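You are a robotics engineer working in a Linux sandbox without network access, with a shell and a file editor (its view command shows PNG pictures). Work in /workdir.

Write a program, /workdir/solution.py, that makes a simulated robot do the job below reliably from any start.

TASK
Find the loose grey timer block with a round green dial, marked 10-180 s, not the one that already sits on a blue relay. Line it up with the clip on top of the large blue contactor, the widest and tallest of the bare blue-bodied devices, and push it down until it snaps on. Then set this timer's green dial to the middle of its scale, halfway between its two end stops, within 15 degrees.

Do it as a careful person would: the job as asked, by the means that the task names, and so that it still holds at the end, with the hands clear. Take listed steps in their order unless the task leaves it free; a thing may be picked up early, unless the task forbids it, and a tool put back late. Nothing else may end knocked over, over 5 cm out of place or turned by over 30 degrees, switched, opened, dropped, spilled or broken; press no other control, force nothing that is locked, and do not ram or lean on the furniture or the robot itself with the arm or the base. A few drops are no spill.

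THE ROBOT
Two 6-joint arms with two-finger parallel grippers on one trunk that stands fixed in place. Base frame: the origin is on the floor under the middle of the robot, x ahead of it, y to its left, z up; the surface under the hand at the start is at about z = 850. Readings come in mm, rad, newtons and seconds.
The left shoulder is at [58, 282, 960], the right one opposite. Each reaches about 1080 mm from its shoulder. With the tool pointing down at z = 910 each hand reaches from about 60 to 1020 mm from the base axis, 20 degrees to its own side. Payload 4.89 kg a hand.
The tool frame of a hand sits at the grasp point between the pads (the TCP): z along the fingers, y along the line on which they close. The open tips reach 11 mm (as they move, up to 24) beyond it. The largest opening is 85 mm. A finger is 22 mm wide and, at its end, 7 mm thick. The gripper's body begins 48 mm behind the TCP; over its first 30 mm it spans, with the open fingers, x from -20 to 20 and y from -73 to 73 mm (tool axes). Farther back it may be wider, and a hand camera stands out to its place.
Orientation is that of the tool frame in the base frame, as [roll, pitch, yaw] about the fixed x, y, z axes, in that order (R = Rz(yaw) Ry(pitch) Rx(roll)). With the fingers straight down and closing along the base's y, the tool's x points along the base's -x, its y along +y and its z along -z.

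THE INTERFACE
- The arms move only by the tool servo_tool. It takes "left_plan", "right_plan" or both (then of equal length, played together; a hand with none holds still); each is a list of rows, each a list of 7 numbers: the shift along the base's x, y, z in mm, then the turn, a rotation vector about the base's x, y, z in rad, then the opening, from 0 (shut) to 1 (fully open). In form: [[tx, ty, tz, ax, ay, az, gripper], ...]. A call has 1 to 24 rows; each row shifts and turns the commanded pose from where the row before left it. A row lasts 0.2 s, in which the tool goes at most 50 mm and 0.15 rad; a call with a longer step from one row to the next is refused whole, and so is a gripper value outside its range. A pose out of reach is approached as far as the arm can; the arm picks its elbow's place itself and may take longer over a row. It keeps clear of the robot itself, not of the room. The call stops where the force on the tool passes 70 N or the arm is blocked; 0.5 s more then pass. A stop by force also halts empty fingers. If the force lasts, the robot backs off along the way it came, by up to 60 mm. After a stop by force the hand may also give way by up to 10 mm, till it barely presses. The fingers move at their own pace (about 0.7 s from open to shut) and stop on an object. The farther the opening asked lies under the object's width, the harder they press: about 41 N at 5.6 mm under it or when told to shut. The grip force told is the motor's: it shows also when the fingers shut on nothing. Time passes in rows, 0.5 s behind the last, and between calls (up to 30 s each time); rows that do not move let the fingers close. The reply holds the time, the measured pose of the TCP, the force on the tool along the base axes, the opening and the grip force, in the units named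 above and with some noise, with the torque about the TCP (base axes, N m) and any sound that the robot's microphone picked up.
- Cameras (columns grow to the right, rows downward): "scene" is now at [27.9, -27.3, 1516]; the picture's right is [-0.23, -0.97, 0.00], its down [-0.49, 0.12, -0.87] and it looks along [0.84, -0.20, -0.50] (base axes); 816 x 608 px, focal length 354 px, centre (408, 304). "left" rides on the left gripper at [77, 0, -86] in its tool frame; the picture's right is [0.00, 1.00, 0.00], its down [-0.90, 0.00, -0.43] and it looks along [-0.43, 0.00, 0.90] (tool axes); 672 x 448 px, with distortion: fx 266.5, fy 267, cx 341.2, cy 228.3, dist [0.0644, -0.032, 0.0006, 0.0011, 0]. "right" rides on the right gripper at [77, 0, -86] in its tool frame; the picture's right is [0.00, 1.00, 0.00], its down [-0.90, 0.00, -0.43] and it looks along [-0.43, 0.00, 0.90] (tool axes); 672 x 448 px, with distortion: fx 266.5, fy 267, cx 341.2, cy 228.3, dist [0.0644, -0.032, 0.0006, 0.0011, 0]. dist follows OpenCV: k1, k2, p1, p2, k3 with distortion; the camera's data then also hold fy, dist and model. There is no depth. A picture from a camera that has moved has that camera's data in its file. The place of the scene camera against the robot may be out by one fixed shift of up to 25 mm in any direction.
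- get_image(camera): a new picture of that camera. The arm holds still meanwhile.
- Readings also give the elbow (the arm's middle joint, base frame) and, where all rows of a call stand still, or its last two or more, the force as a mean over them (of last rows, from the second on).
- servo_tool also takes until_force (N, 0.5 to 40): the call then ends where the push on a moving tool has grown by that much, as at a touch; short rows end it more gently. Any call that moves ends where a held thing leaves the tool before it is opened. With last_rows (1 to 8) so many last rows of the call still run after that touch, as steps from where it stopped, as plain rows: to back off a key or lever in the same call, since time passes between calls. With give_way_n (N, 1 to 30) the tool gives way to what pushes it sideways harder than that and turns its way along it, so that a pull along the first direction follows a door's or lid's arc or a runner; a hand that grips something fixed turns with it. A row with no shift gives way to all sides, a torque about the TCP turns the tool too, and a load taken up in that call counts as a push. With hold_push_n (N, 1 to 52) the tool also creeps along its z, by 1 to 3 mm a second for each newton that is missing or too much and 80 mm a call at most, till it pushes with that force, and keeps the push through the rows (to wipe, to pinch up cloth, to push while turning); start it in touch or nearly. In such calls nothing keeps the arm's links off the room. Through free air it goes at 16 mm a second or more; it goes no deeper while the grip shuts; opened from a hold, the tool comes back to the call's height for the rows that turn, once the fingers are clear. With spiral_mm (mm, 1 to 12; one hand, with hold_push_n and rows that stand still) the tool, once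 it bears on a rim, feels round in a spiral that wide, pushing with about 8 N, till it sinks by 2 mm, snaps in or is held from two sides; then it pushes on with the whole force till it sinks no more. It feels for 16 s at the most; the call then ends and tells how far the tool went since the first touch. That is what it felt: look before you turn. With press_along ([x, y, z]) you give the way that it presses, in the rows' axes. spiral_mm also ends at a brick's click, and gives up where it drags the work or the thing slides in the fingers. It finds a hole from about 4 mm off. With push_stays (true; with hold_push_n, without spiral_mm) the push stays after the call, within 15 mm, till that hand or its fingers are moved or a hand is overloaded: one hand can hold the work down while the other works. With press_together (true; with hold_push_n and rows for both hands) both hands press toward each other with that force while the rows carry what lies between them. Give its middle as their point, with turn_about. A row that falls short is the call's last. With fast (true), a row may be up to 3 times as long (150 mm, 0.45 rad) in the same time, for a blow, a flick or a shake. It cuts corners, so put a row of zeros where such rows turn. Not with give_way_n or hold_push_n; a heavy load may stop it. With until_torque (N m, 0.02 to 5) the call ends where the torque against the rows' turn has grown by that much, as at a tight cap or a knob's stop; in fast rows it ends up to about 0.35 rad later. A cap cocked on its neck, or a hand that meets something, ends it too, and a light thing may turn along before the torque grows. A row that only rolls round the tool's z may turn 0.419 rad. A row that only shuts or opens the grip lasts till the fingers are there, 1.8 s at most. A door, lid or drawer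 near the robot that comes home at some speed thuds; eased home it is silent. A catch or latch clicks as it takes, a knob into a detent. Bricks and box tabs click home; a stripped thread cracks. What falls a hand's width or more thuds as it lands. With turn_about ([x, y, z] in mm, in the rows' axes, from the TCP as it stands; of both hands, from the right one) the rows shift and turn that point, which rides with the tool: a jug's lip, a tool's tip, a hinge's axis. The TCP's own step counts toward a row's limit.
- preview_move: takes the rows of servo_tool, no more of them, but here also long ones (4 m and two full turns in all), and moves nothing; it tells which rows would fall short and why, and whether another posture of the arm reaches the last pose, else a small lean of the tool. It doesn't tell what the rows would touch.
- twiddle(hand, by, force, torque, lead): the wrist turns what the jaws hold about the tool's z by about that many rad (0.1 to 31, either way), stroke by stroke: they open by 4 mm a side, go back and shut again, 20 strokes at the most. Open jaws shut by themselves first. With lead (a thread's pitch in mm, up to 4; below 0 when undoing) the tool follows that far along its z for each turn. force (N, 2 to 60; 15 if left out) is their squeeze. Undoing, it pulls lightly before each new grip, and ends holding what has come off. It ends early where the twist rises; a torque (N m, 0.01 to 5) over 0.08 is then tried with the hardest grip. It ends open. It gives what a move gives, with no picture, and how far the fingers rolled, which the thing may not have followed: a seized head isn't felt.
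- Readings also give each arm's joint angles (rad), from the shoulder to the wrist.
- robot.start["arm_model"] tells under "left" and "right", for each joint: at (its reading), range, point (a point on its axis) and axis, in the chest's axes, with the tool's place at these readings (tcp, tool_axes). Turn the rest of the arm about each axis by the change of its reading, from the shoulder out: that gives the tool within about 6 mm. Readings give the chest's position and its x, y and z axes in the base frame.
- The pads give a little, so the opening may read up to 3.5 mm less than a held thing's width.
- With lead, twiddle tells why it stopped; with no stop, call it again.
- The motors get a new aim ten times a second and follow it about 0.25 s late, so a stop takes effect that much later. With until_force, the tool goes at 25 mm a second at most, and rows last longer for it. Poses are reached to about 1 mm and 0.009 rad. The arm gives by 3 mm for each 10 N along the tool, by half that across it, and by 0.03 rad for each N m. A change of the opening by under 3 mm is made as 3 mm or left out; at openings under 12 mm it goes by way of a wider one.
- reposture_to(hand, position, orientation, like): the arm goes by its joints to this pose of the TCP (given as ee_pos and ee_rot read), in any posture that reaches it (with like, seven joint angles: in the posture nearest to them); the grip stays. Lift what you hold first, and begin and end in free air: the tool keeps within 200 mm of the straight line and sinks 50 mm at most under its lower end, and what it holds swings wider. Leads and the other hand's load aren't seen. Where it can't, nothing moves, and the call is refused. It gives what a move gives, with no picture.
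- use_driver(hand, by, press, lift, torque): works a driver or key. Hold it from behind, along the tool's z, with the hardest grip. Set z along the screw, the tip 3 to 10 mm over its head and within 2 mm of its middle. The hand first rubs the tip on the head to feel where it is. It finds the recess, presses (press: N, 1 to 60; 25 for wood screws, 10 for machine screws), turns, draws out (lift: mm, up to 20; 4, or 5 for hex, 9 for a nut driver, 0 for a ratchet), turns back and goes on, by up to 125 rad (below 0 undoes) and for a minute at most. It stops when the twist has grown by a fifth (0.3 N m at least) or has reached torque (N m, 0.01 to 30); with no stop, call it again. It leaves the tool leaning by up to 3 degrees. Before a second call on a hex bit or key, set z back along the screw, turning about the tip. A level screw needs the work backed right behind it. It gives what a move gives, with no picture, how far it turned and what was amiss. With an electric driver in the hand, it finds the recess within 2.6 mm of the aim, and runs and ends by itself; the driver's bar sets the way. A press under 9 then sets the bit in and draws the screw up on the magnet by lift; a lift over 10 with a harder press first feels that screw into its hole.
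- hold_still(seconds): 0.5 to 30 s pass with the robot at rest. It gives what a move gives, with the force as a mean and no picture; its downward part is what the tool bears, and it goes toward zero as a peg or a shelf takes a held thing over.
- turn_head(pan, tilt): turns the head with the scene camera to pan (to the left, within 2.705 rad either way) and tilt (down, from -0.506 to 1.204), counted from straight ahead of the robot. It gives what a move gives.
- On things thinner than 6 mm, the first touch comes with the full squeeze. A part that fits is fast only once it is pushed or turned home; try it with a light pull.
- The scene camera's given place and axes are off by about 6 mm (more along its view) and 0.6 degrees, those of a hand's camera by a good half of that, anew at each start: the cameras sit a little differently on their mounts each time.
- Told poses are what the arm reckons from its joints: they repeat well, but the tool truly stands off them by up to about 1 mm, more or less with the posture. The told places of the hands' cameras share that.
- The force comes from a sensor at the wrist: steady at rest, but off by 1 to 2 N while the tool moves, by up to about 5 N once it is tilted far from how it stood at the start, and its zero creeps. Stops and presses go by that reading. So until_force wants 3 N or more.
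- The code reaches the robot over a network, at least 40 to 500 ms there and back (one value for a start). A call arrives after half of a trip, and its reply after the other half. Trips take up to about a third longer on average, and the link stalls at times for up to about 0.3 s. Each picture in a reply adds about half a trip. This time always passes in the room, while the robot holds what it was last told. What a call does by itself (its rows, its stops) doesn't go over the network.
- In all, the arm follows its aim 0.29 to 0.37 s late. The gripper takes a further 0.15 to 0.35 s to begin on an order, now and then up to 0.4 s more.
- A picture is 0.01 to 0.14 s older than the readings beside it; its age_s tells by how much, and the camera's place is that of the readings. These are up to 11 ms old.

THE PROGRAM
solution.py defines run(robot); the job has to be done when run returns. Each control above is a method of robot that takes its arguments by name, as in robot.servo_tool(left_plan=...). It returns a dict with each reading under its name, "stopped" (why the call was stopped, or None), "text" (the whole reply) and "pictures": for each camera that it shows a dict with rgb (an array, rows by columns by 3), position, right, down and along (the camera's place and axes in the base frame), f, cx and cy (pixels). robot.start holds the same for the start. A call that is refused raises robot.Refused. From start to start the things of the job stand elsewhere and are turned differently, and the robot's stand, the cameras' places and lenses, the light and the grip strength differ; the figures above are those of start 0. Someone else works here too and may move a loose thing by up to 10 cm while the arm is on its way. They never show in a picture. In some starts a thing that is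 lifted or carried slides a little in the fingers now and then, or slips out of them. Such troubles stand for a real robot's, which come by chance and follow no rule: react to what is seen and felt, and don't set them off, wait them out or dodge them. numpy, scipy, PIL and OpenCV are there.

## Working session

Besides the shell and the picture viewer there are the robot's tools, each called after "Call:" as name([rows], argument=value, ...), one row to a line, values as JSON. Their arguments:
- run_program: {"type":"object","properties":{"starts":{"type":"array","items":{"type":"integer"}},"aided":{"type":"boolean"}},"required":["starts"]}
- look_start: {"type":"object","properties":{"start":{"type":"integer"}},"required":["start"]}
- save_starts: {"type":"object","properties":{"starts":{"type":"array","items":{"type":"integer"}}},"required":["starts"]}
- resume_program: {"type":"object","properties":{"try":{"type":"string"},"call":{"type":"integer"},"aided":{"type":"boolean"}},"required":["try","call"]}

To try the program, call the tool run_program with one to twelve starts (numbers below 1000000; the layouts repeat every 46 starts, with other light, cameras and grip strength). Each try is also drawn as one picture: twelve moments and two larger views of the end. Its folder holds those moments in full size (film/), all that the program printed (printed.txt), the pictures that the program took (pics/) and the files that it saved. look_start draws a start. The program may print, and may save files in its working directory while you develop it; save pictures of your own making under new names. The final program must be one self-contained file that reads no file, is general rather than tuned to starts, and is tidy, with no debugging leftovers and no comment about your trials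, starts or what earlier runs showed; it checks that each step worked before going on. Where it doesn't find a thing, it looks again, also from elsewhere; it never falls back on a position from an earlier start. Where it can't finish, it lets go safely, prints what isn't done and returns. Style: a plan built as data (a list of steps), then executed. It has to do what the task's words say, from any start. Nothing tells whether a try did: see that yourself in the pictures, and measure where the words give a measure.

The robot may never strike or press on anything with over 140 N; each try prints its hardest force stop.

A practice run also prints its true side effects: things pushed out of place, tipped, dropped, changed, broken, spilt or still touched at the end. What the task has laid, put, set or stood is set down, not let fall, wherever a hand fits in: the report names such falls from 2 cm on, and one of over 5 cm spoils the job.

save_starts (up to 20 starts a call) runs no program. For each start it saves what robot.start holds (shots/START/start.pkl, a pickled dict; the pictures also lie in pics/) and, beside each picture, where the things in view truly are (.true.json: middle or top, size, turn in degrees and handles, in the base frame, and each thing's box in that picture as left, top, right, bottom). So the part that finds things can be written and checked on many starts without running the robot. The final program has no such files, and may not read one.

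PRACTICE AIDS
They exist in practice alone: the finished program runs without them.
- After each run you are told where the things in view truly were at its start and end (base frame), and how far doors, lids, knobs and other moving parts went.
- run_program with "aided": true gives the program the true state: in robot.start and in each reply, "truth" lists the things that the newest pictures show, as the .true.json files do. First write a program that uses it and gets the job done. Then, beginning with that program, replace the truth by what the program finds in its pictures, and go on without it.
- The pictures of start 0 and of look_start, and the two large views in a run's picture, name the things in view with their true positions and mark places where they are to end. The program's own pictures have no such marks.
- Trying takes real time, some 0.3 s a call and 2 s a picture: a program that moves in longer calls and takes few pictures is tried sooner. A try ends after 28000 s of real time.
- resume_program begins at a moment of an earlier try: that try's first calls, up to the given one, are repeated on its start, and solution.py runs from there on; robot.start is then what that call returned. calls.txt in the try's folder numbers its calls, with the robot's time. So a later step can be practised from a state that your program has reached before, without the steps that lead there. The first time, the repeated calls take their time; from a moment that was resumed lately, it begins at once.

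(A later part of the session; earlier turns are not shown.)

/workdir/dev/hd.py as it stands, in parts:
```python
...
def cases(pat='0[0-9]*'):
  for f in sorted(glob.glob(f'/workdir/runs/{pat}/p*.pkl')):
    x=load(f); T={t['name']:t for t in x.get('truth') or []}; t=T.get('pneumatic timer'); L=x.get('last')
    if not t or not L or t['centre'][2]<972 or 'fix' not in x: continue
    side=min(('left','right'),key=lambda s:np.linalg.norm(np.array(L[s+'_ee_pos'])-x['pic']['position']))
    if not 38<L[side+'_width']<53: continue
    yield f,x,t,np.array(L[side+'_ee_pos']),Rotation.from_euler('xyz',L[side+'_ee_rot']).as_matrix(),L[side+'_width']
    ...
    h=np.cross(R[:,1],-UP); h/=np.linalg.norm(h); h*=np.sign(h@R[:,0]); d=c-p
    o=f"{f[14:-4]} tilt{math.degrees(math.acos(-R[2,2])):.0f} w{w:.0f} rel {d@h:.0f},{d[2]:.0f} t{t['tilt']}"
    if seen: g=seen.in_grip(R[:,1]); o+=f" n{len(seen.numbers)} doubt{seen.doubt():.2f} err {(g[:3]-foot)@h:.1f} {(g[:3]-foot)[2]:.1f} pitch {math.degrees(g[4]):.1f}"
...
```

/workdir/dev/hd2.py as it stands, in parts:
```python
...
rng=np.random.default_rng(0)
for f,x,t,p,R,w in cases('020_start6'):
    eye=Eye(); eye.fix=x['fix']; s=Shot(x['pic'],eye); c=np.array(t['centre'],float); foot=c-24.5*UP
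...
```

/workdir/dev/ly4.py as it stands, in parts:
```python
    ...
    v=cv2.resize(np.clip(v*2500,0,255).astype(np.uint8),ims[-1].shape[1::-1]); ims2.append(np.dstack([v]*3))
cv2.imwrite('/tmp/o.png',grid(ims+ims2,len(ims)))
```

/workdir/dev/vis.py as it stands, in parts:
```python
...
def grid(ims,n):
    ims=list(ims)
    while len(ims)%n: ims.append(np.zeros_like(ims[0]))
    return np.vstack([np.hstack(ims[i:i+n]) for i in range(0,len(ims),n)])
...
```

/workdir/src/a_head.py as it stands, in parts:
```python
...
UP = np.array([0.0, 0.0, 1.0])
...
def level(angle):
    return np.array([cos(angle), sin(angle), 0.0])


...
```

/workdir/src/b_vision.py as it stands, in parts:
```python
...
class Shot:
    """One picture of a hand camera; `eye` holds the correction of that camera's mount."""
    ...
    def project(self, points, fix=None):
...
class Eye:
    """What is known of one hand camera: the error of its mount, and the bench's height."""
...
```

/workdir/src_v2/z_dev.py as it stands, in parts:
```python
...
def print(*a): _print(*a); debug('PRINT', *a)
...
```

Call:
run_program(starts=[6,18,10,45,49,21,28,33], aided=true)

```text
start 6: the program ran to its end; ended at 171 s after 118 calls; force stops 0; side effects: none; picture: runs/021_start6/film.png
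truly, at the start (base frame, mm): large contactor middle [886.0, 84.0, 896.0], turned 6.0 degrees; 10-180 s delay dial middle [780.0, -20.0, 903.0], turned to -90.0 degrees (shut -135.0, open 135.0); level timer mode dial middle [699.0, 239.0, 915.0], turned to -0.0 degrees (shut -135.0, open 135.0); level timer range dial middle [712.0, 239.0, 915.0], turned to -0.0 degrees (shut -135.0, open 135.0); level timer time dial middle [725.0, 240.0, 917.0], turned to -0.0 degrees (shut -135.0, open 135.0); contact block plunger middle [698.0, 383.0, 887.0], slid to -0.0 (shut 0.0, open 3.0); label flap middle [763.0, 357.0, 912.0], turned to -0.0 degrees (shut 0.0, open 100.0); float switch lead middle [744.0, 265.0, 899.0]; float switch middle [710.0, 293.0, 871.0], turned -112.0 degrees; level timer middle [715.0, 236.0, 882.0], turned -88.0 degrees; float middle [705.0, 296.0, 865.0], slid to 5.0 (shut 0.0, open 8.0); phase monitor middle [723.0, 213.0, 890.0], turned -90.0 degrees; auxiliary contact block middle [698.0, 396.0, 869.0], turned -91.0 degrees; contact block plunger middle [699.0, 436.0, 887.0], slid to -0.0 (shut 0.0, open 3.0); time relay middle [723.0, 192.0, 890.0], turned -90.0 degrees; contact block catch middle [678.0, 397.0, 858.0], turned to -0.0 degrees (shut 0.0, open 16.0)
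truly, at the end (base frame, mm): large contactor middle [886.0, 84.0, 896.0], turned 6.0 degrees; 10-180 s delay dial middle [886.0, 85.0, 993.0], turned to -0.6 degrees (shut -135.0, open 135.0); pneumatic timer middle [886.0, 85.0, 965.0], turned -174.0 degrees; starter start button middle [770.0, 120.0, 926.0], slid to 0.0 (shut 0.0, open 4.0); contact carrier middle [864.0, 219.0, 924.0], slid to -0.0 (shut 0.0, open 4.0); power relay middle [975.0, 82.0, 863.0], turned -92.0 degrees; latching relay middle [963.0, 134.0, 861.0], turned -87.0 degrees; motor starter middle [769.0, 134.0, 887.0], turned -89.0 degrees; control relay middle [862.0, 219.0, 889.0], turned -89.0 degrees; time relay range dial middle [736.0, 198.0, 931.0], turned to 0.0 degrees (shut -135.0, open 135.0); time relay time dial middle [728.0, 198.0, 931.0], turned to 0.0 degrees (shut -135.0, open 135.0); four-pole contactor middle [971.0, 232.0, 896.0], turned -90.0 degrees; dimmer module middle [1033.0, 89.0, 862.0], turned -94.0 degrees; solid-state relay middle [1005.0, 180.0, 861.0], turned -89.0 degrees; time relay middle [724.0, 169.0, 890.0], turned -90.0 degrees; control relay middle [862.0, 272.0, 889.0], turned 91.0 degrees
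truly, parts that move: 10-180 s delay dial turns from -135 (shut) to 135 (open) degrees: -90 at the start, -90 to -0.6 on the way, -0.6 at the end; level timer mode dial turns from -135 (shut) to 135 (open) degrees: -0 at the start, -0 to -0 on the way, -0 at the end; level timer range dial turns from -135 (shut) to 135 (open) degrees: -0 at the start, -0 to -0 on the way, -0 at the end; level timer time dial turns from -135 (shut) to 135 (open) degrees: -0 at the start, -0 to -0 on the way, -0 at the end; contact block plunger slides from 0 (shut) to 3 (open) mm: -0 at the start, -0 to -0 on the way, -0 at the end; label flap turns from 0 (shut) to 100 (open) degrees: -0 at the start, -0 to -0 on the way, -0 at the end; float slides from 0 (shut) to 8 (open) mm: 5 at the start, 5 to 5 on the way, 5 at the end; contact block catch turns from 0 (shut) to 16 (open) degrees: -0 at the start, -0 to -0 on the way, -0 at the end
The timer is on the contactor and its dial is at mid-scale.

start 18: the program ran to its end; ended at 147 s after 94 calls; force stops 0; side effects: none; picture: runs/021_start18/film.png
truly, at the start (base frame, mm): large contactor middle [870.0, -63.0, 896.0], turned -32.0 degrees; 10-180 s delay dial middle [780.0, -70.0, 903.0], turned to -90.0 degrees (shut -135.0, open 135.0); level timer mode dial middle [699.0, 188.0, 915.0], turned to -0.0 degrees (shut -135.0, open 135.0); level timer range dial middle [712.0, 189.0, 915.0], turned to -0.0 degrees (shut -135.0, open 135.0); level timer time dial middle [725.0, 189.0, 917.0], turned to -0.0 degrees (shut -135.0, open 135.0); time relay time dial middle [728.0, 124.0, 931.0], turned to 0.0 degrees (shut -135.0, open 135.0); float switch lead middle [744.0, 215.0, 899.0]; phase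 monitor middle [723.0, 163.0, 890.0], turned -90.0 degrees; level timer middle [715.0, 186.0, 882.0], turned -88.0 degrees; float switch middle [710.0, 243.0, 871.0], turned -112.0 degrees; time relay middle [723.0, 142.0, 890.0], turned -90.0 degrees; label flap middle [763.0, 307.0, 912.0], turned to -0.0 degrees (shut 0.0, open 100.0); float middle [705.0, 246.0, 865.0], slid to 5.0 (shut 0.0, open 8.0); contact block plunger middle [698.0, 333.0, 887.0], slid to -0.0 (shut 0.0, open 3.0); time relay middle [724.0, 119.0, 890.0], turned -90.0 degrees; current dial middle [769.0, 100.0, 926.0], turned to 0.0 degrees (shut -135.0, open 135.0)
truly, at the end (base frame, mm): large contactor middle [867.0, -139.0, 896.0], turned -32.0 degrees; 10-180 s delay dial middle [870.0, -140.0, 994.0], turned to -0.3 degrees (shut -135.0, open 135.0); pneumatic timer middle [869.0, -139.0, 966.0], turned -32.0 degrees; timer release catch middle [858.0, -157.0, 960.0], turned to -0.0 degrees (shut 0.0, open 16.0); terminal screwdriver middle [765.0, -215.0, 865.0], turned -2.0 degrees; starter start button middle [770.0, 70.0, 926.0], slid to 0.0 (shut 0.0, open 4.0); power relay middle [975.0, 32.0, 863.0], turned -92.0 degrees; starter stop button middle [769.0, 86.0, 922.0], slid to 4.0 (shut 0.0, open 4.0); contactor tester probe lid middle [991.0, -392.0, 999.0], turned to -0.0 degrees (shut 0.0, open 130.0); current dial middle [769.0, 100.0, 926.0], turned to 0.0 degrees (shut -135.0, open 135.0); green box middle [760.0, -350.0, 888.0], turned -90.0 degrees; motor starter middle [769.0, 84.0, 887.0], turned -89.0 degrees; latching relay middle [963.0, 84.0, 861.0], turned -87.0 degrees; dimmer module middle [1033.0, 39.0, 862.0], turned -94.0 degrees; time relay range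 dial middle [737.0, 124.0, 931.0], turned to 0.0 degrees (shut -135.0, open 135.0); time relay time dial middle [728.0, 124.0, 931.0], turned to 0.0 degrees (shut -135.0, open 135.0)
truly, parts that move: 10-180 s delay dial turns from -135 (shut) to 135 (open) degrees: -90 at the start, -90 to -0.3 on the way, -0.3 at the end; level timer mode dial turns from -135 (shut) to 135 (open) degrees: -0 at the start, -0 to -0 on the way, -0 at the end; level timer range dial turns from -135 (shut) to 135 (open) degrees: -0 at the start, -0 to -0 on the way, -0 at the end; level timer time dial turns from -135 (shut) to 135 (open) degrees: -0 at the start, -0 to -0 on the way, -0 at the end; time relay time dial turns from -135 (shut) to 135 (open) degrees: 0 at the start, 0 to 0 on the way, 0 at the end; label flap turns from 0 (shut) to 100 (open) degrees: -0 at the start, -0 to -0 on the way, -0 at the end; float slides from 0 (shut) to 8 (open) mm: 5 at the start, 5 to 5 on the way, 5 at the end; contact block plunger slides from 0 (shut) to 3 (open) mm: -0 at the start, -0 to -0 on the way, -0 at the end
The timer is on the contactor and its dial is at mid-scale.

start 10: the program ran to its end; ended at 191 s after 124 calls; force stops 0; side effects: none; picture: runs/021_start10/film.png
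truly, at the start (base frame, mm): large contactor middle [1041.0, -77.0, 896.0], turned 151.0 degrees; 10-180 s delay dial middle [780.0, -70.0, 903.0], turned to -90.0 degrees (shut -135.0, open 135.0); level timer mode dial middle [699.0, 188.0, 915.0], turned to -0.0 degrees (shut -135.0, open 135.0); level timer range dial middle [712.0, 189.0, 915.0], turned to -0.0 degrees (shut -135.0, open 135.0); level timer time dial middle [725.0, 189.0, 917.0], turned to -0.0 degrees (shut -135.0, open 135.0); time relay middle [723.0, 142.0, 890.0], turned -90.0 degrees; time relay middle [724.0, 119.0, 890.0], turned -90.0 degrees; phase monitor middle [723.0, 163.0, 890.0], turned -90.0 degrees; current dial middle [769.0, 100.0, 926.0], turned to 0.0 degrees (shut -135.0, open 135.0); level timer middle [715.0, 186.0, 882.0], turned -88.0 degrees; starter stop button middle [769.0, 86.0, 922.0], slid to 4.0 (shut 0.0, open 4.0); starter start button middle [770.0, 70.0, 926.0], slid to 0.0 (shut 0.0, open 4.0); float switch lead middle [744.0, 215.0, 899.0]; push-button contact block middle [698.0, 71.0, 863.0], turned -87.0 degrees; float switch middle [710.0, 243.0, 871.0], turned -112.0 degrees; float middle [705.0, 246.0, 865.0], slid to 5.0 (shut 0.0, open 8.0)
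truly, at the end (base frame, mm): large contactor middle [964.0, -67.0, 896.0], turned 149.0 degrees; 10-180 s delay dial middle [963.0, -69.0, 993.0], turned to -0.6 degrees (shut -135.0, open 135.0); pneumatic timer middle [963.0, -69.0, 965.0], turned 150.0 degrees; timer release catch middle [974.0, -51.0, 959.0], turned to -0.0 degrees (shut 0.0, open 16.0); power relay middle [975.0, 32.0, 863.0], turned -92.0 degrees; dimmer module middle [1033.0, 39.0, 862.0], turned -94.0 degrees; latching relay middle [963.0, 84.0, 861.0], turned -87.0 degrees; sealed relay middle [1058.0, 89.0, 860.0], turned -75.0 degrees; power module middle [1108.0, 41.0, 860.0], turned -80.0 degrees; starter start button middle [770.0, 70.0, 926.0], slid to 0.0 (shut 0.0, open 4.0); starter stop button middle [769.0, 86.0, 922.0], slid to 4.0 (shut 0.0, open 4.0); solid-state relay middle [1006.0, 130.0, 861.0], turned -89.0 degrees; contactor test plunger middle [970.0, 188.0, 938.0], slid to -0.0 (shut 0.0, open 4.0); current dial middle [769.0, 100.0, 926.0], turned to 0.0 degrees (shut -135.0, open 135.0); contact carrier middle [864.0, 169.0, 924.0], slid to -0.0 (shut 0.0, open 4.0); flat-pin relay socket middle [1116.0, 97.0, 864.0], turned -85.0 degrees
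truly, parts that move: 10-180 s delay dial turns from -135 (shut) to 135 (open) degrees: -90 at the start, -90 to -0.6 on the way, -0.6 at the end; level timer mode dial turns from -135 (shut) to 135 (open) degrees: -0 at the start, -0 to -0 on the way, -0 at the end; level timer range dial turns from -135 (shut) to 135 (open) degrees: -0 at the start, -0 to -0 on the way, -0 at the end; level timer time dial turns from -135 (shut) to 135 (open) degrees: -0 at the start, -0 to -0 on the way, -0 at the end; current dial turns from -135 (shut) to 135 (open) degrees: 0 at the start, 0 to 0 on the way, 0 at the end; starter stop button slides from 0 (shut) to 4 (open) mm: 4 at the start, 4 to 4 on the way, 4 at the end; starter start button slides from 0 (shut) to 4 (open) mm: 0 at the start, 0 to 0 on the way, 0 at the end; float slides from 0 (shut) to 8 (open) mm: 5 at the start, 5 to 5 on the way, 5 at the end
Could not measure both from close by: the close views do not agree.
The timer is on the contactor and its dial is at mid-scale.

start 45: the program ran to its end; ended at 164 s after 104 calls; force stops 0; side effects: none; picture: runs/021_start45/film.png
truly, at the start (base frame, mm): large contactor middle [736.0, -9.0, 896.0], turned -37.0 degrees; 10-180 s delay dial middle [830.0, -70.0, 903.0], turned to -90.0 degrees (shut -135.0, open 135.0); level timer mode dial middle [749.0, 189.0, 915.0], turned to -0.0 degrees (shut -135.0, open 135.0); level timer range dial middle [762.0, 189.0, 915.0], turned to -0.0 degrees (shut -135.0, open 135.0); level timer time dial middle [775.0, 190.0, 917.0], turned to -0.0 degrees (shut -135.0, open 135.0); phase monitor middle [773.0, 163.0, 890.0], turned -90.0 degrees; time relay middle [773.0, 142.0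, 890.0], turned -90.0 degrees; time relay middle [774.0, 119.0, 890.0], turned -90.0 degrees; level timer middle [765.0, 186.0, 882.0], turned -88.0 degrees; float switch lead middle [794.0, 215.0, 899.0]; current dial middle [819.0, 100.0, 926.0], turned to 0.0 degrees (shut -135.0, open 135.0); float switch middle [760.0, 243.0, 871.0], turned -112.0 degrees; starter stop button middle [819.0, 86.0, 922.0], slid to 4.0 (shut 0.0, open 4.0); float middle [755.0, 246.0, 865.0], slid to 5.0 (shut 0.0, open 8.0); starter start button middle [820.0, 70.0, 926.0], slid to 0.0 (shut 0.0, open 4.0); push-button contact block middle [748.0, 71.0, 863.0], turned -87.0 degrees
truly, at the end (base frame, mm): large contactor middle [736.0, -9.0, 896.0], turned -37.0 degrees; 10-180 s delay dial middle [737.0, -8.0, 993.0], turned to -0.1 degrees (shut -135.0, open 135.0); pneumatic timer middle [736.0, -8.0, 965.0], turned -37.0 degrees; timer release catch middle [724.0, -24.0, 959.0], turned to -0.0 degrees (shut 0.0, open 16.0); starter start button middle [820.0, 70.0, 926.0], slid to 0.0 (shut 0.0, open 4.0); starter stop button middle [819.0, 86.0, 922.0], slid to 4.0 (shut 0.0, open 4.0); current dial middle [819.0, 100.0, 926.0], turned to 0.0 degrees (shut -135.0, open 135.0); time relay time dial middle [778.0, 124.0, 931.0], turned to 0.0 degrees (shut -135.0, open 135.0); time relay range dial middle [787.0, 124.0, 931.0], turned to 0.0 degrees (shut -135.0, open 135.0); time relay time dial middle [778.0, 148.0, 931.0], turned to 0.0 degrees (shut -135.0, open 135.0); time relay range dial middle [786.0, 148.0, 931.0], turned to 0.0 degrees (shut -135.0, open 135.0); push-button contact block middle [748.0, 71.0, 863.0], turned -87.0 degrees; motor starter middle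 [819.0, 84.0, 887.0], turned -89.0 degrees; time relay middle [774.0, 119.0, 890.0], turned -90.0 degrees; time relay middle [773.0, 142.0, 890.0], turned -90.0 degrees; phase monitor middle [773.0, 163.0, 890.0], turned -90.0 degrees
truly, parts that move: 10-180 s delay dial turns from -135 (shut) to 135 (open) degrees: -90 at the start, -90 to -0.1 on the way, -0.1 at the end; level timer mode dial turns from -135 (shut) to 135 (open) degrees: -0 at the start, -0 to -0 on the way, -0 at the end; level timer range dial turns from -135 (shut) to 135 (open) degrees: -0 at the start, -0 to -0 on the way, -0 at the end; level timer time dial turns from -135 (shut) to 135 (open) degrees: -0 at the start, -0 to -0 on the way, -0 at the end; current dial turns from -135 (shut) to 135 (open) degrees: 0 at the start, 0 to 0 on the way, 0 at the end; starter stop button slides from 0 (shut) to 4 (open) mm: 4 at the start, 4 to 4 on the way, 4 at the end; float slides from 0 (shut) to 8 (open) mm: 5 at the start, 5 to 5 on the way, 5 at the end; starter start button slides from 0 (shut) to 4 (open) mm: 0 at the start, 0 to 0 on the way, 0 at the end
The timer is on the contactor and its dial is at mid-scale.

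start 49: the program ran to its end; ended at 178 s after 99 calls; force stops 0; side effects: none; picture: runs/021_start49/film.png
truly, at the start (base frame, mm): large contactor middle [881.0, 56.0, 896.0], turned -17.0 degrees; 10-180 s delay dial middle [780.0, -70.0, 903.0], turned to -90.0 degrees (shut -135.0, open 135.0); level timer mode dial middle [699.0, 188.0, 915.0], turned to -0.0 degrees (shut -135.0, open 135.0); level timer range dial middle [712.0, 189.0, 915.0], turned to -0.0 degrees (shut -135.0, open 135.0); level timer time dial middle [725.0, 189.0, 917.0], turned to -0.0 degrees (shut -135.0, open 135.0); level timer middle [715.0, 186.0, 882.0], turned -88.0 degrees; float switch middle [710.0, 243.0, 871.0], turned -112.0 degrees; phase monitor middle [723.0, 163.0, 890.0], turned -90.0 degrees; float middle [705.0, 246.0, 865.0], slid to 5.0 (shut 0.0, open 8.0); contact block plunger middle [698.0, 333.0, 887.0], slid to -0.0 (shut 0.0, open 3.0); time relay middle [723.0, 142.0, 890.0], turned -90.0 degrees; float switch lead middle [744.0, 215.0, 899.0]; time relay middle [724.0, 119.0, 890.0], turned -90.0 degrees; contact block catch middle [678.0, 347.0, 858.0], turned to -0.0 degrees (shut 0.0, open 16.0); auxiliary contact block middle [698.0, 346.0, 869.0], turned -91.0 degrees; label flap middle [763.0, 307.0, 912.0], turned to -0.0 degrees (shut 0.0, open 100.0)
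truly, at the end (base frame, mm): large contactor middle [879.0, 56.0, 896.0], turned -21.0 degrees; 10-180 s delay dial middle [880.0, 57.0, 993.0], turned to -0.4 degrees (shut -135.0, open 135.0); pneumatic timer middle [880.0, 57.0, 965.0], turned 159.0 degrees; timer release catch middle [887.0, 77.0, 959.0], turned to -0.0 degrees (shut 0.0, open 16.0); contact carrier middle [880.0, 57.0, 938.0], slid to -0.0 (shut 0.0, open 4.0); starter start button middle [770.0, 70.0, 926.0], slid to 0.0 (shut 0.0, open 4.0); contact carrier middle [864.0, 169.0, 924.0], slid to -0.0 (shut 0.0, open 4.0); starter stop button middle [769.0, 86.0, 922.0], slid to 4.0 (shut 0.0, open 4.0); current dial middle [769.0, 100.0, 926.0], turned to 0.0 degrees (shut -135.0, open 135.0); contactor test plunger middle [970.0, 188.0, 938.0], slid to -0.0 (shut 0.0, open 4.0); control relay middle [862.0, 168.0, 889.0], turned -89.0 degrees; motor starter middle [769.0, 84.0, 887.0], turned -89.0 degrees; latching relay middle [963.0, 84.0, 861.0], turned -87.0 degrees; contact carrier middle [860.0, 221.0, 924.0], slid to -0.0 (shut 0.0, open 4.0); power relay middle [975.0, 32.0, 863.0], turned -92.0 degrees; four-pole contactor middle [971.0, 182.0, 896.0], turned -90.0 degrees
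truly, parts that move: 10-180 s delay dial turns from -135 (shut) to 135 (open) degrees: -90 at the start, -90 to -0.4 on the way, -0.4 at the end; level timer mode dial turns from -135 (shut) to 135 (open) degrees: -0 at the start, -0 to -0 on the way, -0 at the end; level timer range dial turns from -135 (shut) to 135 (open) degrees: -0 at the start, -0 to -0 on the way, -0 at the end; level timer time dial turns from -135 (shut) to 135 (open) degrees: -0 at the start, -0 to -0 on the way, -0 at the end; float slides from 0 (shut) to 8 (open) mm: 5 at the start, 5 to 5 on the way, 5 at the end; contact block plunger slides from 0 (shut) to 3 (open) mm: -0 at the start, -0 to -0 on the way, -0 at the end; contact block catch turns from 0 (shut) to 16 (open) degrees: -0 at the start, -0 to -0 on the way, -0 at the end; label flap turns from 0 (shut) to 100 (open) degrees: -0 at the start, -0 to -0 on the way, -0 at the end
The timer is on the contactor and its dial is at mid-scale.

start 21: the program ran to its end; ended at 474 s after 256 calls; force stops 0; side effects: air timer tipped; picture: runs/021_start21/film.png
truly, at the start (base frame, mm): large contactor middle [922.0, -75.0, 896.0], turned 118.0 degrees; 10-180 s delay dial middle [830.0, -20.0, 903.0], turned to -90.0 degrees (shut -135.0, open 135.0); level timer mode dial middle [749.0, 238.0, 915.0], turned to -0.0 degrees (shut -135.0, open 135.0); level timer range dial middle [762.0, 239.0, 915.0], turned to -0.0 degrees (shut -135.0, open 135.0); green box middle [810.0, -300.0, 888.0], turned -90.0 degrees; phase monitor middle [773.0, 213.0, 890.0], turned -90.0 degrees; level timer middle [765.0, 236.0, 882.0], turned -88.0 degrees; time relay middle [773.0, 192.0, 890.0], turned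 -90.0 degrees; time relay middle [774.0, 169.0, 890.0], turned -90.0 degrees; float switch middle [760.0, 293.0, 871.0], turned -112.0 degrees; float middle [755.0, 296.0, 865.0], slid to 5.0 (shut 0.0, open 8.0); float switch lead middle [794.0, 265.0, 899.0]; push-button contact block middle [748.0, 121.0, 863.0], turned -87.0 degrees; current dial middle [819.0, 150.0, 926.0], turned to 0.0 degrees (shut -135.0, open 135.0); starter stop button middle [819.0, 136.0, 922.0], slid to 4.0 (shut 0.0, open 4.0); contact block catch middle [728.0, 397.0, 858.0], turned to -0.0 degrees (shut 0.0, open 16.0)
truly, at the end (base frame, mm): large contactor middle [922.0, -75.0, 896.0], turned 118.0 degrees; 10-180 s delay dial middle [803.0, -46.0, 875.0], turned to -90.2 degrees (shut -135.0, open 135.0); timer release catch middle [785.0, -17.0, 896.0], turned to -0.0 degrees (shut 0.0, open 16.0); pneumatic timer middle [788.0, -21.0, 875.0], turned -148.0 degrees; starter start button middle [820.0, 120.0, 926.0], slid to 0.0 (shut 0.0, open 4.0); contact carrier middle [921.0, -76.0, 938.0], slid to -0.0 (shut 0.0, open 4.0); starter stop button middle [819.0, 136.0, 922.0], slid to 4.0 (shut 0.0, open 4.0); current dial middle [819.0, 150.0, 926.0], turned to 0.0 degrees (shut -135.0, open 135.0); time relay time dial middle [778.0, 174.0, 931.0], turned to 0.0 degrees (shut -135.0, open 135.0); motor starter middle [819.0, 134.0, 887.0], turned -89.0 degrees; push-button contact block middle [748.0, 121.0, 863.0], turned -87.0 degrees; terminal screwdriver middle [815.0, -165.0, 865.0], turned -2.0 degrees; time relay middle [774.0, 169.0, 890.0], turned -90.0 degrees; time relay middle [773.0, 192.0, 890.0], turned -90.0 degrees; phase monitor middle [773.0, 213.0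, 890.0], turned -90.0 degrees; level timer middle [765.0, 236.0, 882.0], turned -88.0 degrees
truly, parts that move: 10-180 s delay dial turns from -135 (shut) to 135 (open) degrees: -90 at the start, -90.2 to -90 on the way, -90.2 at the end; level timer mode dial turns from -135 (shut) to 135 (open) degrees: -0 at the start, -0 to -0 on the way, -0 at the end; level timer range dial turns from -135 (shut) to 135 (open) degrees: -0 at the start, -0 to -0 on the way, -0 at the end; float slides from 0 (shut) to 8 (open) mm: 5 at the start, 5 to 5 on the way, 5 at the end; current dial turns from -135 (shut) to 135 (open) degrees: 0 at the start, 0 to 0 on the way, 0 at the end; starter stop button slides from 0 (shut) to 4 (open) mm: 4 at the start, 4 to 4 on the way, 4 at the end; contact block catch turns from 0 (shut) to 16 (open) degrees: -0 at the start, -0 to -0 on the way, -0 at the end; label flap turns from 0 (shut) to 100 (open) degrees: -0 at the start, -0 to -0 on the way, -0 at the end
Could not pick up the timer: stopped in row 8 (left hand): the held thing left the tool; the commanded pose is now the measured one.
Could not stand the timer up if it has fallen: something is in the way of the fingers.
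Could not stand the timer up if it has fallen: something is in the way of the fingers.
Could not stand the timer up if it has fallen: something is in the way of the fingers.
Could not stand the timer up if it has fallen: something is in the way of the fingers.
Could not stand the timer up if it has fallen: something is in the way of the fingers.
Could not stand the timer up if it has fallen: something is in the way of the fingers.
Could not stand the timer up if it has fallen: something is in the way of the fingers.
Could not stand the timer up if it has fallen: something is in the way of the fingers.
Not done: find the timer and the contactor; stand the timer up if it has fallen; measure both from close by; bring them within one arm's reach; pick up the timer; snap it onto the contactor; set the dial to mid-scale; take the hands away.

start 28: the program ran to its end; ended at 297 s after 188 calls; force stops 0; side effects: none; picture: runs/021_start28/film.png
truly, at the start (base frame, mm): large contactor middle [883.0, 84.0, 896.0], turned 11.0 degrees; 10-180 s delay dial middle [780.0, -70.0, 903.0], turned to -90.0 degrees (shut -135.0, open 135.0); level timer mode dial middle [699.0, 189.0, 915.0], turned to -0.0 degrees (shut -135.0, open 135.0); level timer range dial middle [712.0, 189.0, 915.0], turned to -0.0 degrees (shut -135.0, open 135.0); level timer time dial middle [725.0, 190.0, 917.0], turned to -0.0 degrees (shut -135.0, open 135.0); float switch middle [710.0, 243.0, 871.0], turned -112.0 degrees; float middle [705.0, 246.0, 865.0], slid to 5.0 (shut 0.0, open 8.0); level timer middle [715.0, 186.0, 882.0], turned -88.0 degrees; contact block catch middle [678.0, 347.0, 858.0], turned to -0.0 degrees (shut 0.0, open 16.0); auxiliary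 contact block middle [698.0, 346.0, 869.0], turned -91.0 degrees; float switch lead middle [744.0, 215.0, 899.0]; phase monitor middle [723.0, 163.0, 890.0], turned -90.0 degrees; time relay middle [723.0, 142.0, 890.0], turned -90.0 degrees; label flap middle [763.0, 307.0, 912.0], turned to -0.0 degrees (shut 0.0, open 100.0); time relay middle [724.0, 119.0, 890.0], turned -90.0 degrees; contact block catch middle [679.0, 399.0, 858.0], turned to -0.0 degrees (shut 0.0, open 16.0)
truly, at the end (base frame, mm): large contactor middle [884.0, 84.0, 896.0], turned 11.0 degrees; 10-180 s delay dial middle [883.0, 85.0, 993.0], turned to -0.6 degrees (shut -135.0, open 135.0); pneumatic timer middle [883.0, 85.0, 965.0], turned -170.0 degrees; contact carrier middle [864.0, 169.0, 924.0], slid to -0.0 (shut 0.0, open 4.0); starter start button middle [770.0, 70.0, 926.0], slid to 0.0 (shut 0.0, open 4.0); current dial middle [769.0, 100.0, 926.0], turned to 0.0 degrees (shut -135.0, open 135.0); starter stop button middle [769.0, 86.0, 922.0], slid to 4.0 (shut 0.0, open 4.0); control relay middle [862.0, 169.0, 889.0], turned -89.0 degrees; contact carrier middle [860.0, 222.0, 924.0], slid to -0.0 (shut 0.0, open 4.0); motor starter middle [769.0, 84.0, 887.0], turned -89.0 degrees; latching relay middle [963.0, 84.0, 861.0], turned -87.0 degrees; four-pole contactor middle [971.0, 182.0, 896.0], turned -90.0 degrees; power relay middle [975.0, 32.0, 863.0], turned -92.0 degrees; control relay middle [862.0, 222.0, 889.0], turned 91.0 degrees; time relay middle [724.0, 119.0, 890.0], turned -90.0 degrees; solid-state relay middle [1005.0, 130.0, 861.0], turned -89.0 degrees
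truly, parts that move: 10-180 s delay dial turns from -135 (shut) to 135 (open) degrees: -90 at the start, -90 to -0.6 on the way, -0.6 at the end; level timer mode dial turns from -135 (shut) to 135 (open) degrees: -0 at the start, -0 to -0 on the way, -0 at the end; level timer range dial turns from -135 (shut) to 135 (open) degrees: -0 at the start, -0 to -0 on the way, -0 at the end; level timer time dial turns from -135 (shut) to 135 (open) degrees: -0 at the start, -0 to -0 on the way, -0 at the end; float slides from 0 (shut) to 8 (open) mm: 5 at the start, 5 to 5 on the way, 5 at the end; contact block catch turns from 0 (shut) to 16 (open) degrees: -0 at the start, -0 to -0 on the way, -0 at the end; label flap turns from 0 (shut) to 100 (open) degrees: -0 at the start, -0 to -0 on the way, -0 at the end; contact block catch turns from 0 (shut) to 16 (open) degrees: -0 at the start, -0 to -0 on the way, -0 at the end
Could not snap it onto the contactor: the held timer does not show.
The timer is on the contactor and its dial is at mid-scale.

start 33: the program ran to its end; ended at 222 s after 173 calls; force stops 0; side effects: none; picture: runs/021_start33/film.png
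truly, at the start (base frame, mm): large contactor middle [929.0, -65.0, 896.0], turned 14.0 degrees; 10-180 s delay dial middle [830.0, -120.0, 903.0], turned to -90.0 degrees (shut -135.0, open 135.0); level timer mode dial middle [749.0, 138.0, 915.0], turned to -0.0 degrees (shut -135.0, open 135.0); level timer range dial middle [762.0, 139.0, 915.0], turned to -0.0 degrees (shut -135.0, open 135.0); level timer time dial middle [775.0, 139.0, 917.0], turned to -0.0 degrees (shut -135.0, open 135.0); phase monitor middle [773.0, 113.0, 890.0], turned -90.0 degrees; time relay middle [773.0, 92.0, 890.0], turned -90.0 degrees; level timer middle [765.0, 136.0, 882.0], turned -88.0 degrees; time relay middle [774.0, 69.0, 890.0], turned -90.0 degrees; float switch middle [760.0, 193.0, 871.0], turned -112.0 degrees; float middle [755.0, 196.0, 865.0], slid to 5.0 (shut 0.0, open 8.0); float switch lead middle [794.0, 165.0, 899.0]; push-button contact block middle [748.0, 21.0, 863.0], turned -87.0 degrees; current dial middle [819.0, 50.0, 926.0], turned to 0.0 degrees (shut -135.0, open 135.0); starter stop button middle [819.0, 36.0, 922.0], slid to 4.0 (shut 0.0, open 4.0); starter start button middle [820.0, 20.0, 926.0], slid to 0.0 (shut 0.0, open 4.0)
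truly, at the end (base frame, mm): large contactor middle [929.0, -65.0, 896.0], turned 14.0 degrees; 10-180 s delay dial middle [830.0, -120.0, 903.0], turned to -90.0 degrees (shut -135.0, open 135.0); level timer time dial middle [775.0, 139.0, 917.0], turned to -0.0 degrees (shut -135.0, open 135.0); level timer range dial middle [762.0, 139.0, 915.0], turned to -0.0 degrees (shut -135.0, open 135.0); level timer mode dial middle [749.0, 138.0, 915.0], turned to -0.0 degrees (shut -135.0, open 135.0); float switch lead middle [794.0, 165.0, 899.0]; label flap middle [813.0, 257.0, 912.0], turned to -0.0 degrees (shut 0.0, open 100.0); current dial middle [819.0, 50.0, 926.0], turned to 0.0 degrees (shut -135.0, open 135.0); phase monitor middle [773.0, 113.0, 890.0], turned -90.0 degrees; time relay middle [773.0, 92.0, 890.0], turned -90.0 degrees; level timer middle [765.0, 136.0, 882.0], turned -88.0 degrees; contact carrier middle [910.0, 171.0, 924.0], slid to -0.0 (shut 0.0, open 4.0); starter stop button middle [819.0, 36.0, 922.0], slid to 4.0 (shut 0.0, open 4.0); float switch middle [760.0, 193.0, 871.0], turned -112.0 degrees; bell transformer middle [823.0, 202.0, 881.0], turned -90.0 degrees; time relay middle [774.0, 69.0, 890.0], turned -90.0 degrees
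truly, parts that move: 10-180 s delay dial turns from -135 (shut) to 135 (open) degrees: -90 at the start, -90 to -90 on the way, -90 at the end; level timer mode dial turns from -135 (shut) to 135 (open) degrees: -0 at the start, -0 to -0 on the way, -0 at the end; level timer range dial turns from -135 (shut) to 135 (open) degrees: -0 at the start, -0 to -0 on the way, -0 at the end; level timer time dial turns from -135 (shut) to 135 (open) degrees: -0 at the start, -0 to -0 on the way, -0 at the end; float slides from 0 (shut) to 8 (open) mm: 5 at the start, 5 to 5 on the way, 5 at the end; current dial turns from -135 (shut) to 135 (open) degrees: 0 at the start, 0 to 0 on the way, 0 at the end; starter stop button slides from 0 (shut) to 4 (open) mm: 4 at the start, 4 to 4 on the way, 4 at the end; starter start button slides from 0 (shut) to 4 (open) mm: 0 at the start, 0 to 0 on the way, 0 at the end
Could not find the timer and the contactor: the timer or the contactor is not in sight.
Could not find the timer and the contactor: the timer or the contactor is not in sight.
Could not find the timer and the contactor: the timer or the contactor is not in sight.
Could not find the timer and the contactor: the timer or the contactor is not in sight.
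Could not find the timer and the contactor: the timer or the contactor is not in sight.
Could not find the timer and the contactor: the timer or the contactor is not in sight.
Could not find the timer and the contactor: the timer or the contactor is not in sight.
Could not find the timer and the contactor: the timer or the contactor is not in sight.
Could not find the timer and the contactor: the timer or the contactor is not in sight.
Not done: find the timer and the contactor; stand the timer up if it has fallen; measure both from close by; bring them within one arm's reach; pick up the timer; snap it onto the contactor; set the dial to mid-scale; take the hands away.
```

```bash
cd /workdir && f() { sed -E 's/ +/ /g; s/ dial -9[0-9.]*//; s/catch -0//' | cut -c1-165; }; echo 18; sed -n '/took/,$p' runs/021_start18/log.txt | tail -n 24 | f; echo 21; sed -n '/left the tool/,$p' runs/021_start21/log.txt | grep -E "fallen|met|truth pn" | head -7 | f; echo 28; grep -B4 -A1 "does not show" runs/021_start28/log.txt | f; echo 49; grep -E "grip|turned|dial -?[0-9.]+ 0" runs/021_start49/log.txt | f; grep -h turned runs/021_*/log.txt | awk '{print $NF}' | tr '\n' ' '
```

```text
18
[81s c51] push [-0.3 0. 3.2] [ 0.6 -0.4 7. ] False
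[83s c53] push [-0.3 0.1 3.2] [ 0.5 -0.7 13.7] False
[86s c55] push [ 0.8 -0.7 1.7] [ 3.3 -2.4 17.4] False
[87s c56] heard: snap
[89s c57] push [ 2. -1.6 -0.1] [ 5. -3.8 19.6] True
[93s c60] done snap it onto the contactor
[93s c61] truth pneum [869, -140, 966] y-32 t2 large [866, -140, 896] y-32 t0 
[93s c61] see timer [ 869.3 -139.6 939.9] y-32.1 off 1.1
[93s c61] 0.59 -32.07
[108s c68] see timer [ 869.4 -140.8 939.9] y-31.8 off 1.3
[114s c72] grip 34.60 [ 0.6 -0.3 -0.8] [ 15. 102. 18.]
[120s c74] turned [-0.2 0.4 -1.5] [-6.3 -1.4 21.5] 0.08
[126s c78] truth pneum [870, -140, 966] y-32 t2 large [867, -140, 896] y-32 t0 dial -6.2 
[126s c78] see timer [ 869.8 -139.6 939.9] y-31.9 off 1.3
[126s c78] dial -6.00 0.63 -31.88
[130s c82] see timer [ 869.9 -140. 939.9] y-31.9 off 0.4
[136s c86] grip 34.60 [ 0.5 -0.2 -0.5] [15. 24. 18.]
[140s c88] turned [ 0.3 -0.1 -0.5] [-1.2 -0.9 23.7] 0.12
[144s c92] truth pneum [869, -139, 966] y-32 t2 large [867, -139, 896] y-32 t0 dial -0.3 
[144s c92] see timer [ 869.4 -139. 939.9] y-31.8 off 1.2
[144s c92] dial 0.00 0.63 -31.83
[144s c92] done set the dial to mid-scale
[147s c94] done take the hands away
[147s c94] PRINT The timer is on the contactor and its dial is at mid-scale.
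21
[111s c70] truth pneum [752, -76, 882] y-25 t180 large [922, -75, 896] y118 t0 
[136s c83] fallen False [752.3 -74.7 849.2] 245.52 ('right', array([ 65.5, -25. ]), array([829.2, -43.9, 892. ]), array([360., 50.]))
[154s c89] fallen grip 42.90
[178s c100] truth pneum [812, -42, 873] y-90 t72 large [922, -75, 896] y118 t0 
[184s c104] fallen True [798.3 -39.7 849.2] -0.63 ('right', array([359.4, 5. ]), array([784.2, -13.9, 876.6]), array([300., 5.]))
[196s c109] fallen grip 42.90
[211s c119] truth pneum [789, -24, 875] y-149 t90 large [922, -75, 896] y118 t0 
28
[163s c104] push [ 0.2 1. -7.2] [-4.6 1. 50.3] False
[168s c107] pull [-0.9 -0.5 -0.4]
[171s c110] truth pneum [872, 145, 1001] y-170 t1 large [883, 83, 896] y11 t0 
[171s c110] held cost 27.58 2 -21.22
[171s c110] PRINT Could not snap it onto the contactor: the held timer does not show.
[199s c124] truth pneum [781, -72, 875] y-170 t0 large [883, 83, 896] y11 t0 
49
[128s c69] 0.60 163.21
[142s c77] grip 33.60 [ 0.2 0.8 -0.1] [55. 96. 32.]
[147s c79] turned [ 0.7 -0.7 -0.6] [ 2.1 -1.5 21.5] 0.18
[152s c83] dial -30.00 0.71 159.57
[166s c91] grip 33.60 [ 0.7 0.9 -0.5] [25. 60. 30.]
[170s c93] turned [ 0.9 0.4 -0.7] [ 0.2 -0.4 20.8] 0.15
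[175s c97] dial 0.00 0.68 159.27
0.15 0.12 0.08 0.12 -0.04 0.05 0.05 0.18 0.15 0.00 0.08 
```

```bash
cd /workdir && f() { sed -E 's/ +/ /g; s/ dial -9[0-9.]*//; s/catch -0//' | cut -c1-150; }; echo 18; grep -E -A7 "took" runs/021_start18/log.txt | f; echo 28; grep -A14 "plan seat" runs/021_start28/log.txt | grep -E "plan|took|held|truth|see cont|push|snap" | head -30| f; grep -h "plan seat" runs/021_start18/log.txt;  echo 21; sed -n '/211s/,$p' runs/021_start21/log.txt | grep -E "fallen|met" | head -4 | f
```

```text
18
[63s c40] took 49.90 [-20.8 0.9 49.3]
[66s c41] done pick up the timer
[68s c43] truth pneum [816, -106, 991] y-32 t3 large [867, -140, 896] y-32 t0 
[68s c43] held cost 1.50 3 2.49
[68s c43] see contactor [ 867.2 -138.3 849.9] y-32.0 off 0.5
[68s c43] held [-21.1 -0.2 52.1] -0.17 [ 816.3 -105.5 965.9] y-32.4 tilt 25.2>22.7
[78s c49] push [-0.2 0. 3.2] [ 0.3 -0.4 0.7] False
[81s c51] push [-0.3 0. 3.2] [ 0.6 -0.4 7. ] False
28
[71s c46] plan seat left tilt 25 280>280
[85s c52] truth large [883, 84, 896] y11 t0
[97s c60] truth pneum [780, -71, 875] y-170 t0 large [883, 84, 896] y11 t0 
[109s c68] plan seat left tilt 25 280>280
[122s c75] took 42.80 [-11.8 0.6 32.7]
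[128s c78] truth pneum [873, 147, 994] y-170 t0 large [883, 84, 896] y11 t0 
[128s c78] held cost 7.37 1 -0.98
[128s c78] see contactor [882.4 84.4 849.9] y10.3 off 0.1
[128s c78] held [-12. 0.2 31.1] -89.79 [872.5 147.6 970.3] y-169.8 tilt 25.1>25.1
[138s c84] push [-0.2 -0. 3.2] [-0.3 0.4 0.4] False
[140s c86] push [-0.3 0.2 3.2] [-1.7 0.2 7.1] False
[143s c88] push [-0.1 0.4 3.2] [-0.6 -0.5 13. ] False
[146s c90] push [-0. 0.5 3. ] [-3.5 -0.8 20.5] False
[148s c92] push [0.4 0.6 2.7] [-2.2 -0.8 26.3] False
[150s c94] push [0.2 0.6 1.5] [-3.4 -0.6 30.5] False
[214s c137] plan seat left tilt 25 280>280
[226s c142] truth pneum [781, -72, 875] y-170 t0 large [883, 83, 896] y11 t0 
[234s c145] took 42.80 [-11.8 -1. 32.5]
[240s c148] truth pneum [871, 145, 992] y-170 t0 large [883, 83, 896] y11 t0 
[240s c148] held cost 5.10 3 -0.57
[240s c148] see contactor [882.4 84.4 849.9] y10.3 off 1.2
[240s c148] held [-11.3 0.5 31.1] -90.48 [870.2 145.2 968.6] y-170.7 tilt 24.9>24.9
[249s c153] heard: snap
[250s c154] push [-0. 0.3 1.5] [-0.1 0.5 0.5] True
[254s c157] done snap it onto the contactor
[254s c158] truth pneum [883, 85, 965] y-170 t0 large [883, 84, 896] y11 t0 
[48s c33]  plan seat right tilt 25 270>328
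21
[217s c123] fallen False [781.2 -12.6 849.2] 119.69 ('right', array([209.7, -25. ]), array([829.2, -13.9, 892. ]), array([360., 50.]))
[227s c127] met [ 0.5 0.1 29.2] [ 0.3 -0.3 1.3]
[227s c127] PRINT Could not stand the timer up if it has fallen: something is in the way of the fingers.
[252s c141] fallen False [780. -10.9 849.2] 301.15 ('right', array([211.1, -25. ]), array([829.2, -13.9, 892. ]), array([360., 50.]))
```

```bash
cd /workdir/dev && cat > hd4.py <<'E'
from hd import *
debug=lambda *a:None
ims=[]
for f,x,t,p,R,w in list(cases('021*'))+list(cases('020_start6')):
    eye=Eye(); eye.fix=x['fix']; c=np.array(t['centre'],float); s=Shot(x['pic'],eye); ax=R[:,1]
    h=np.cross(ax,-UP); h/=np.linalg.norm(h); h*=np.sign(h@R[:,0]); hd=math.atan2(h[1],h[0])
    g=np.arange(-30,30,.25); X,Y=np.meshgrid(g,g); P=c+23.7*UP+X[...,None]*level(hd-pi/2)-Y[...,None]*level(hd)
    im=cv2.remap(x['pic']['rgb'],s.project(P).astype(np.float32),None,cv2.INTER_CUBIC)[...,::-1].copy()
    cv2.putText(im,f[23:-4]+f" t{math.degrees(math.acos(-R[2,2])):.0f}",(2,12),0,0.45,(0,0,255),1); ims.append(im)
cv2.imwrite('/tmp/o.png',grid(ims[:10],5)); print(len(ims))
E
python3 hd4.py
```

```text
11
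```

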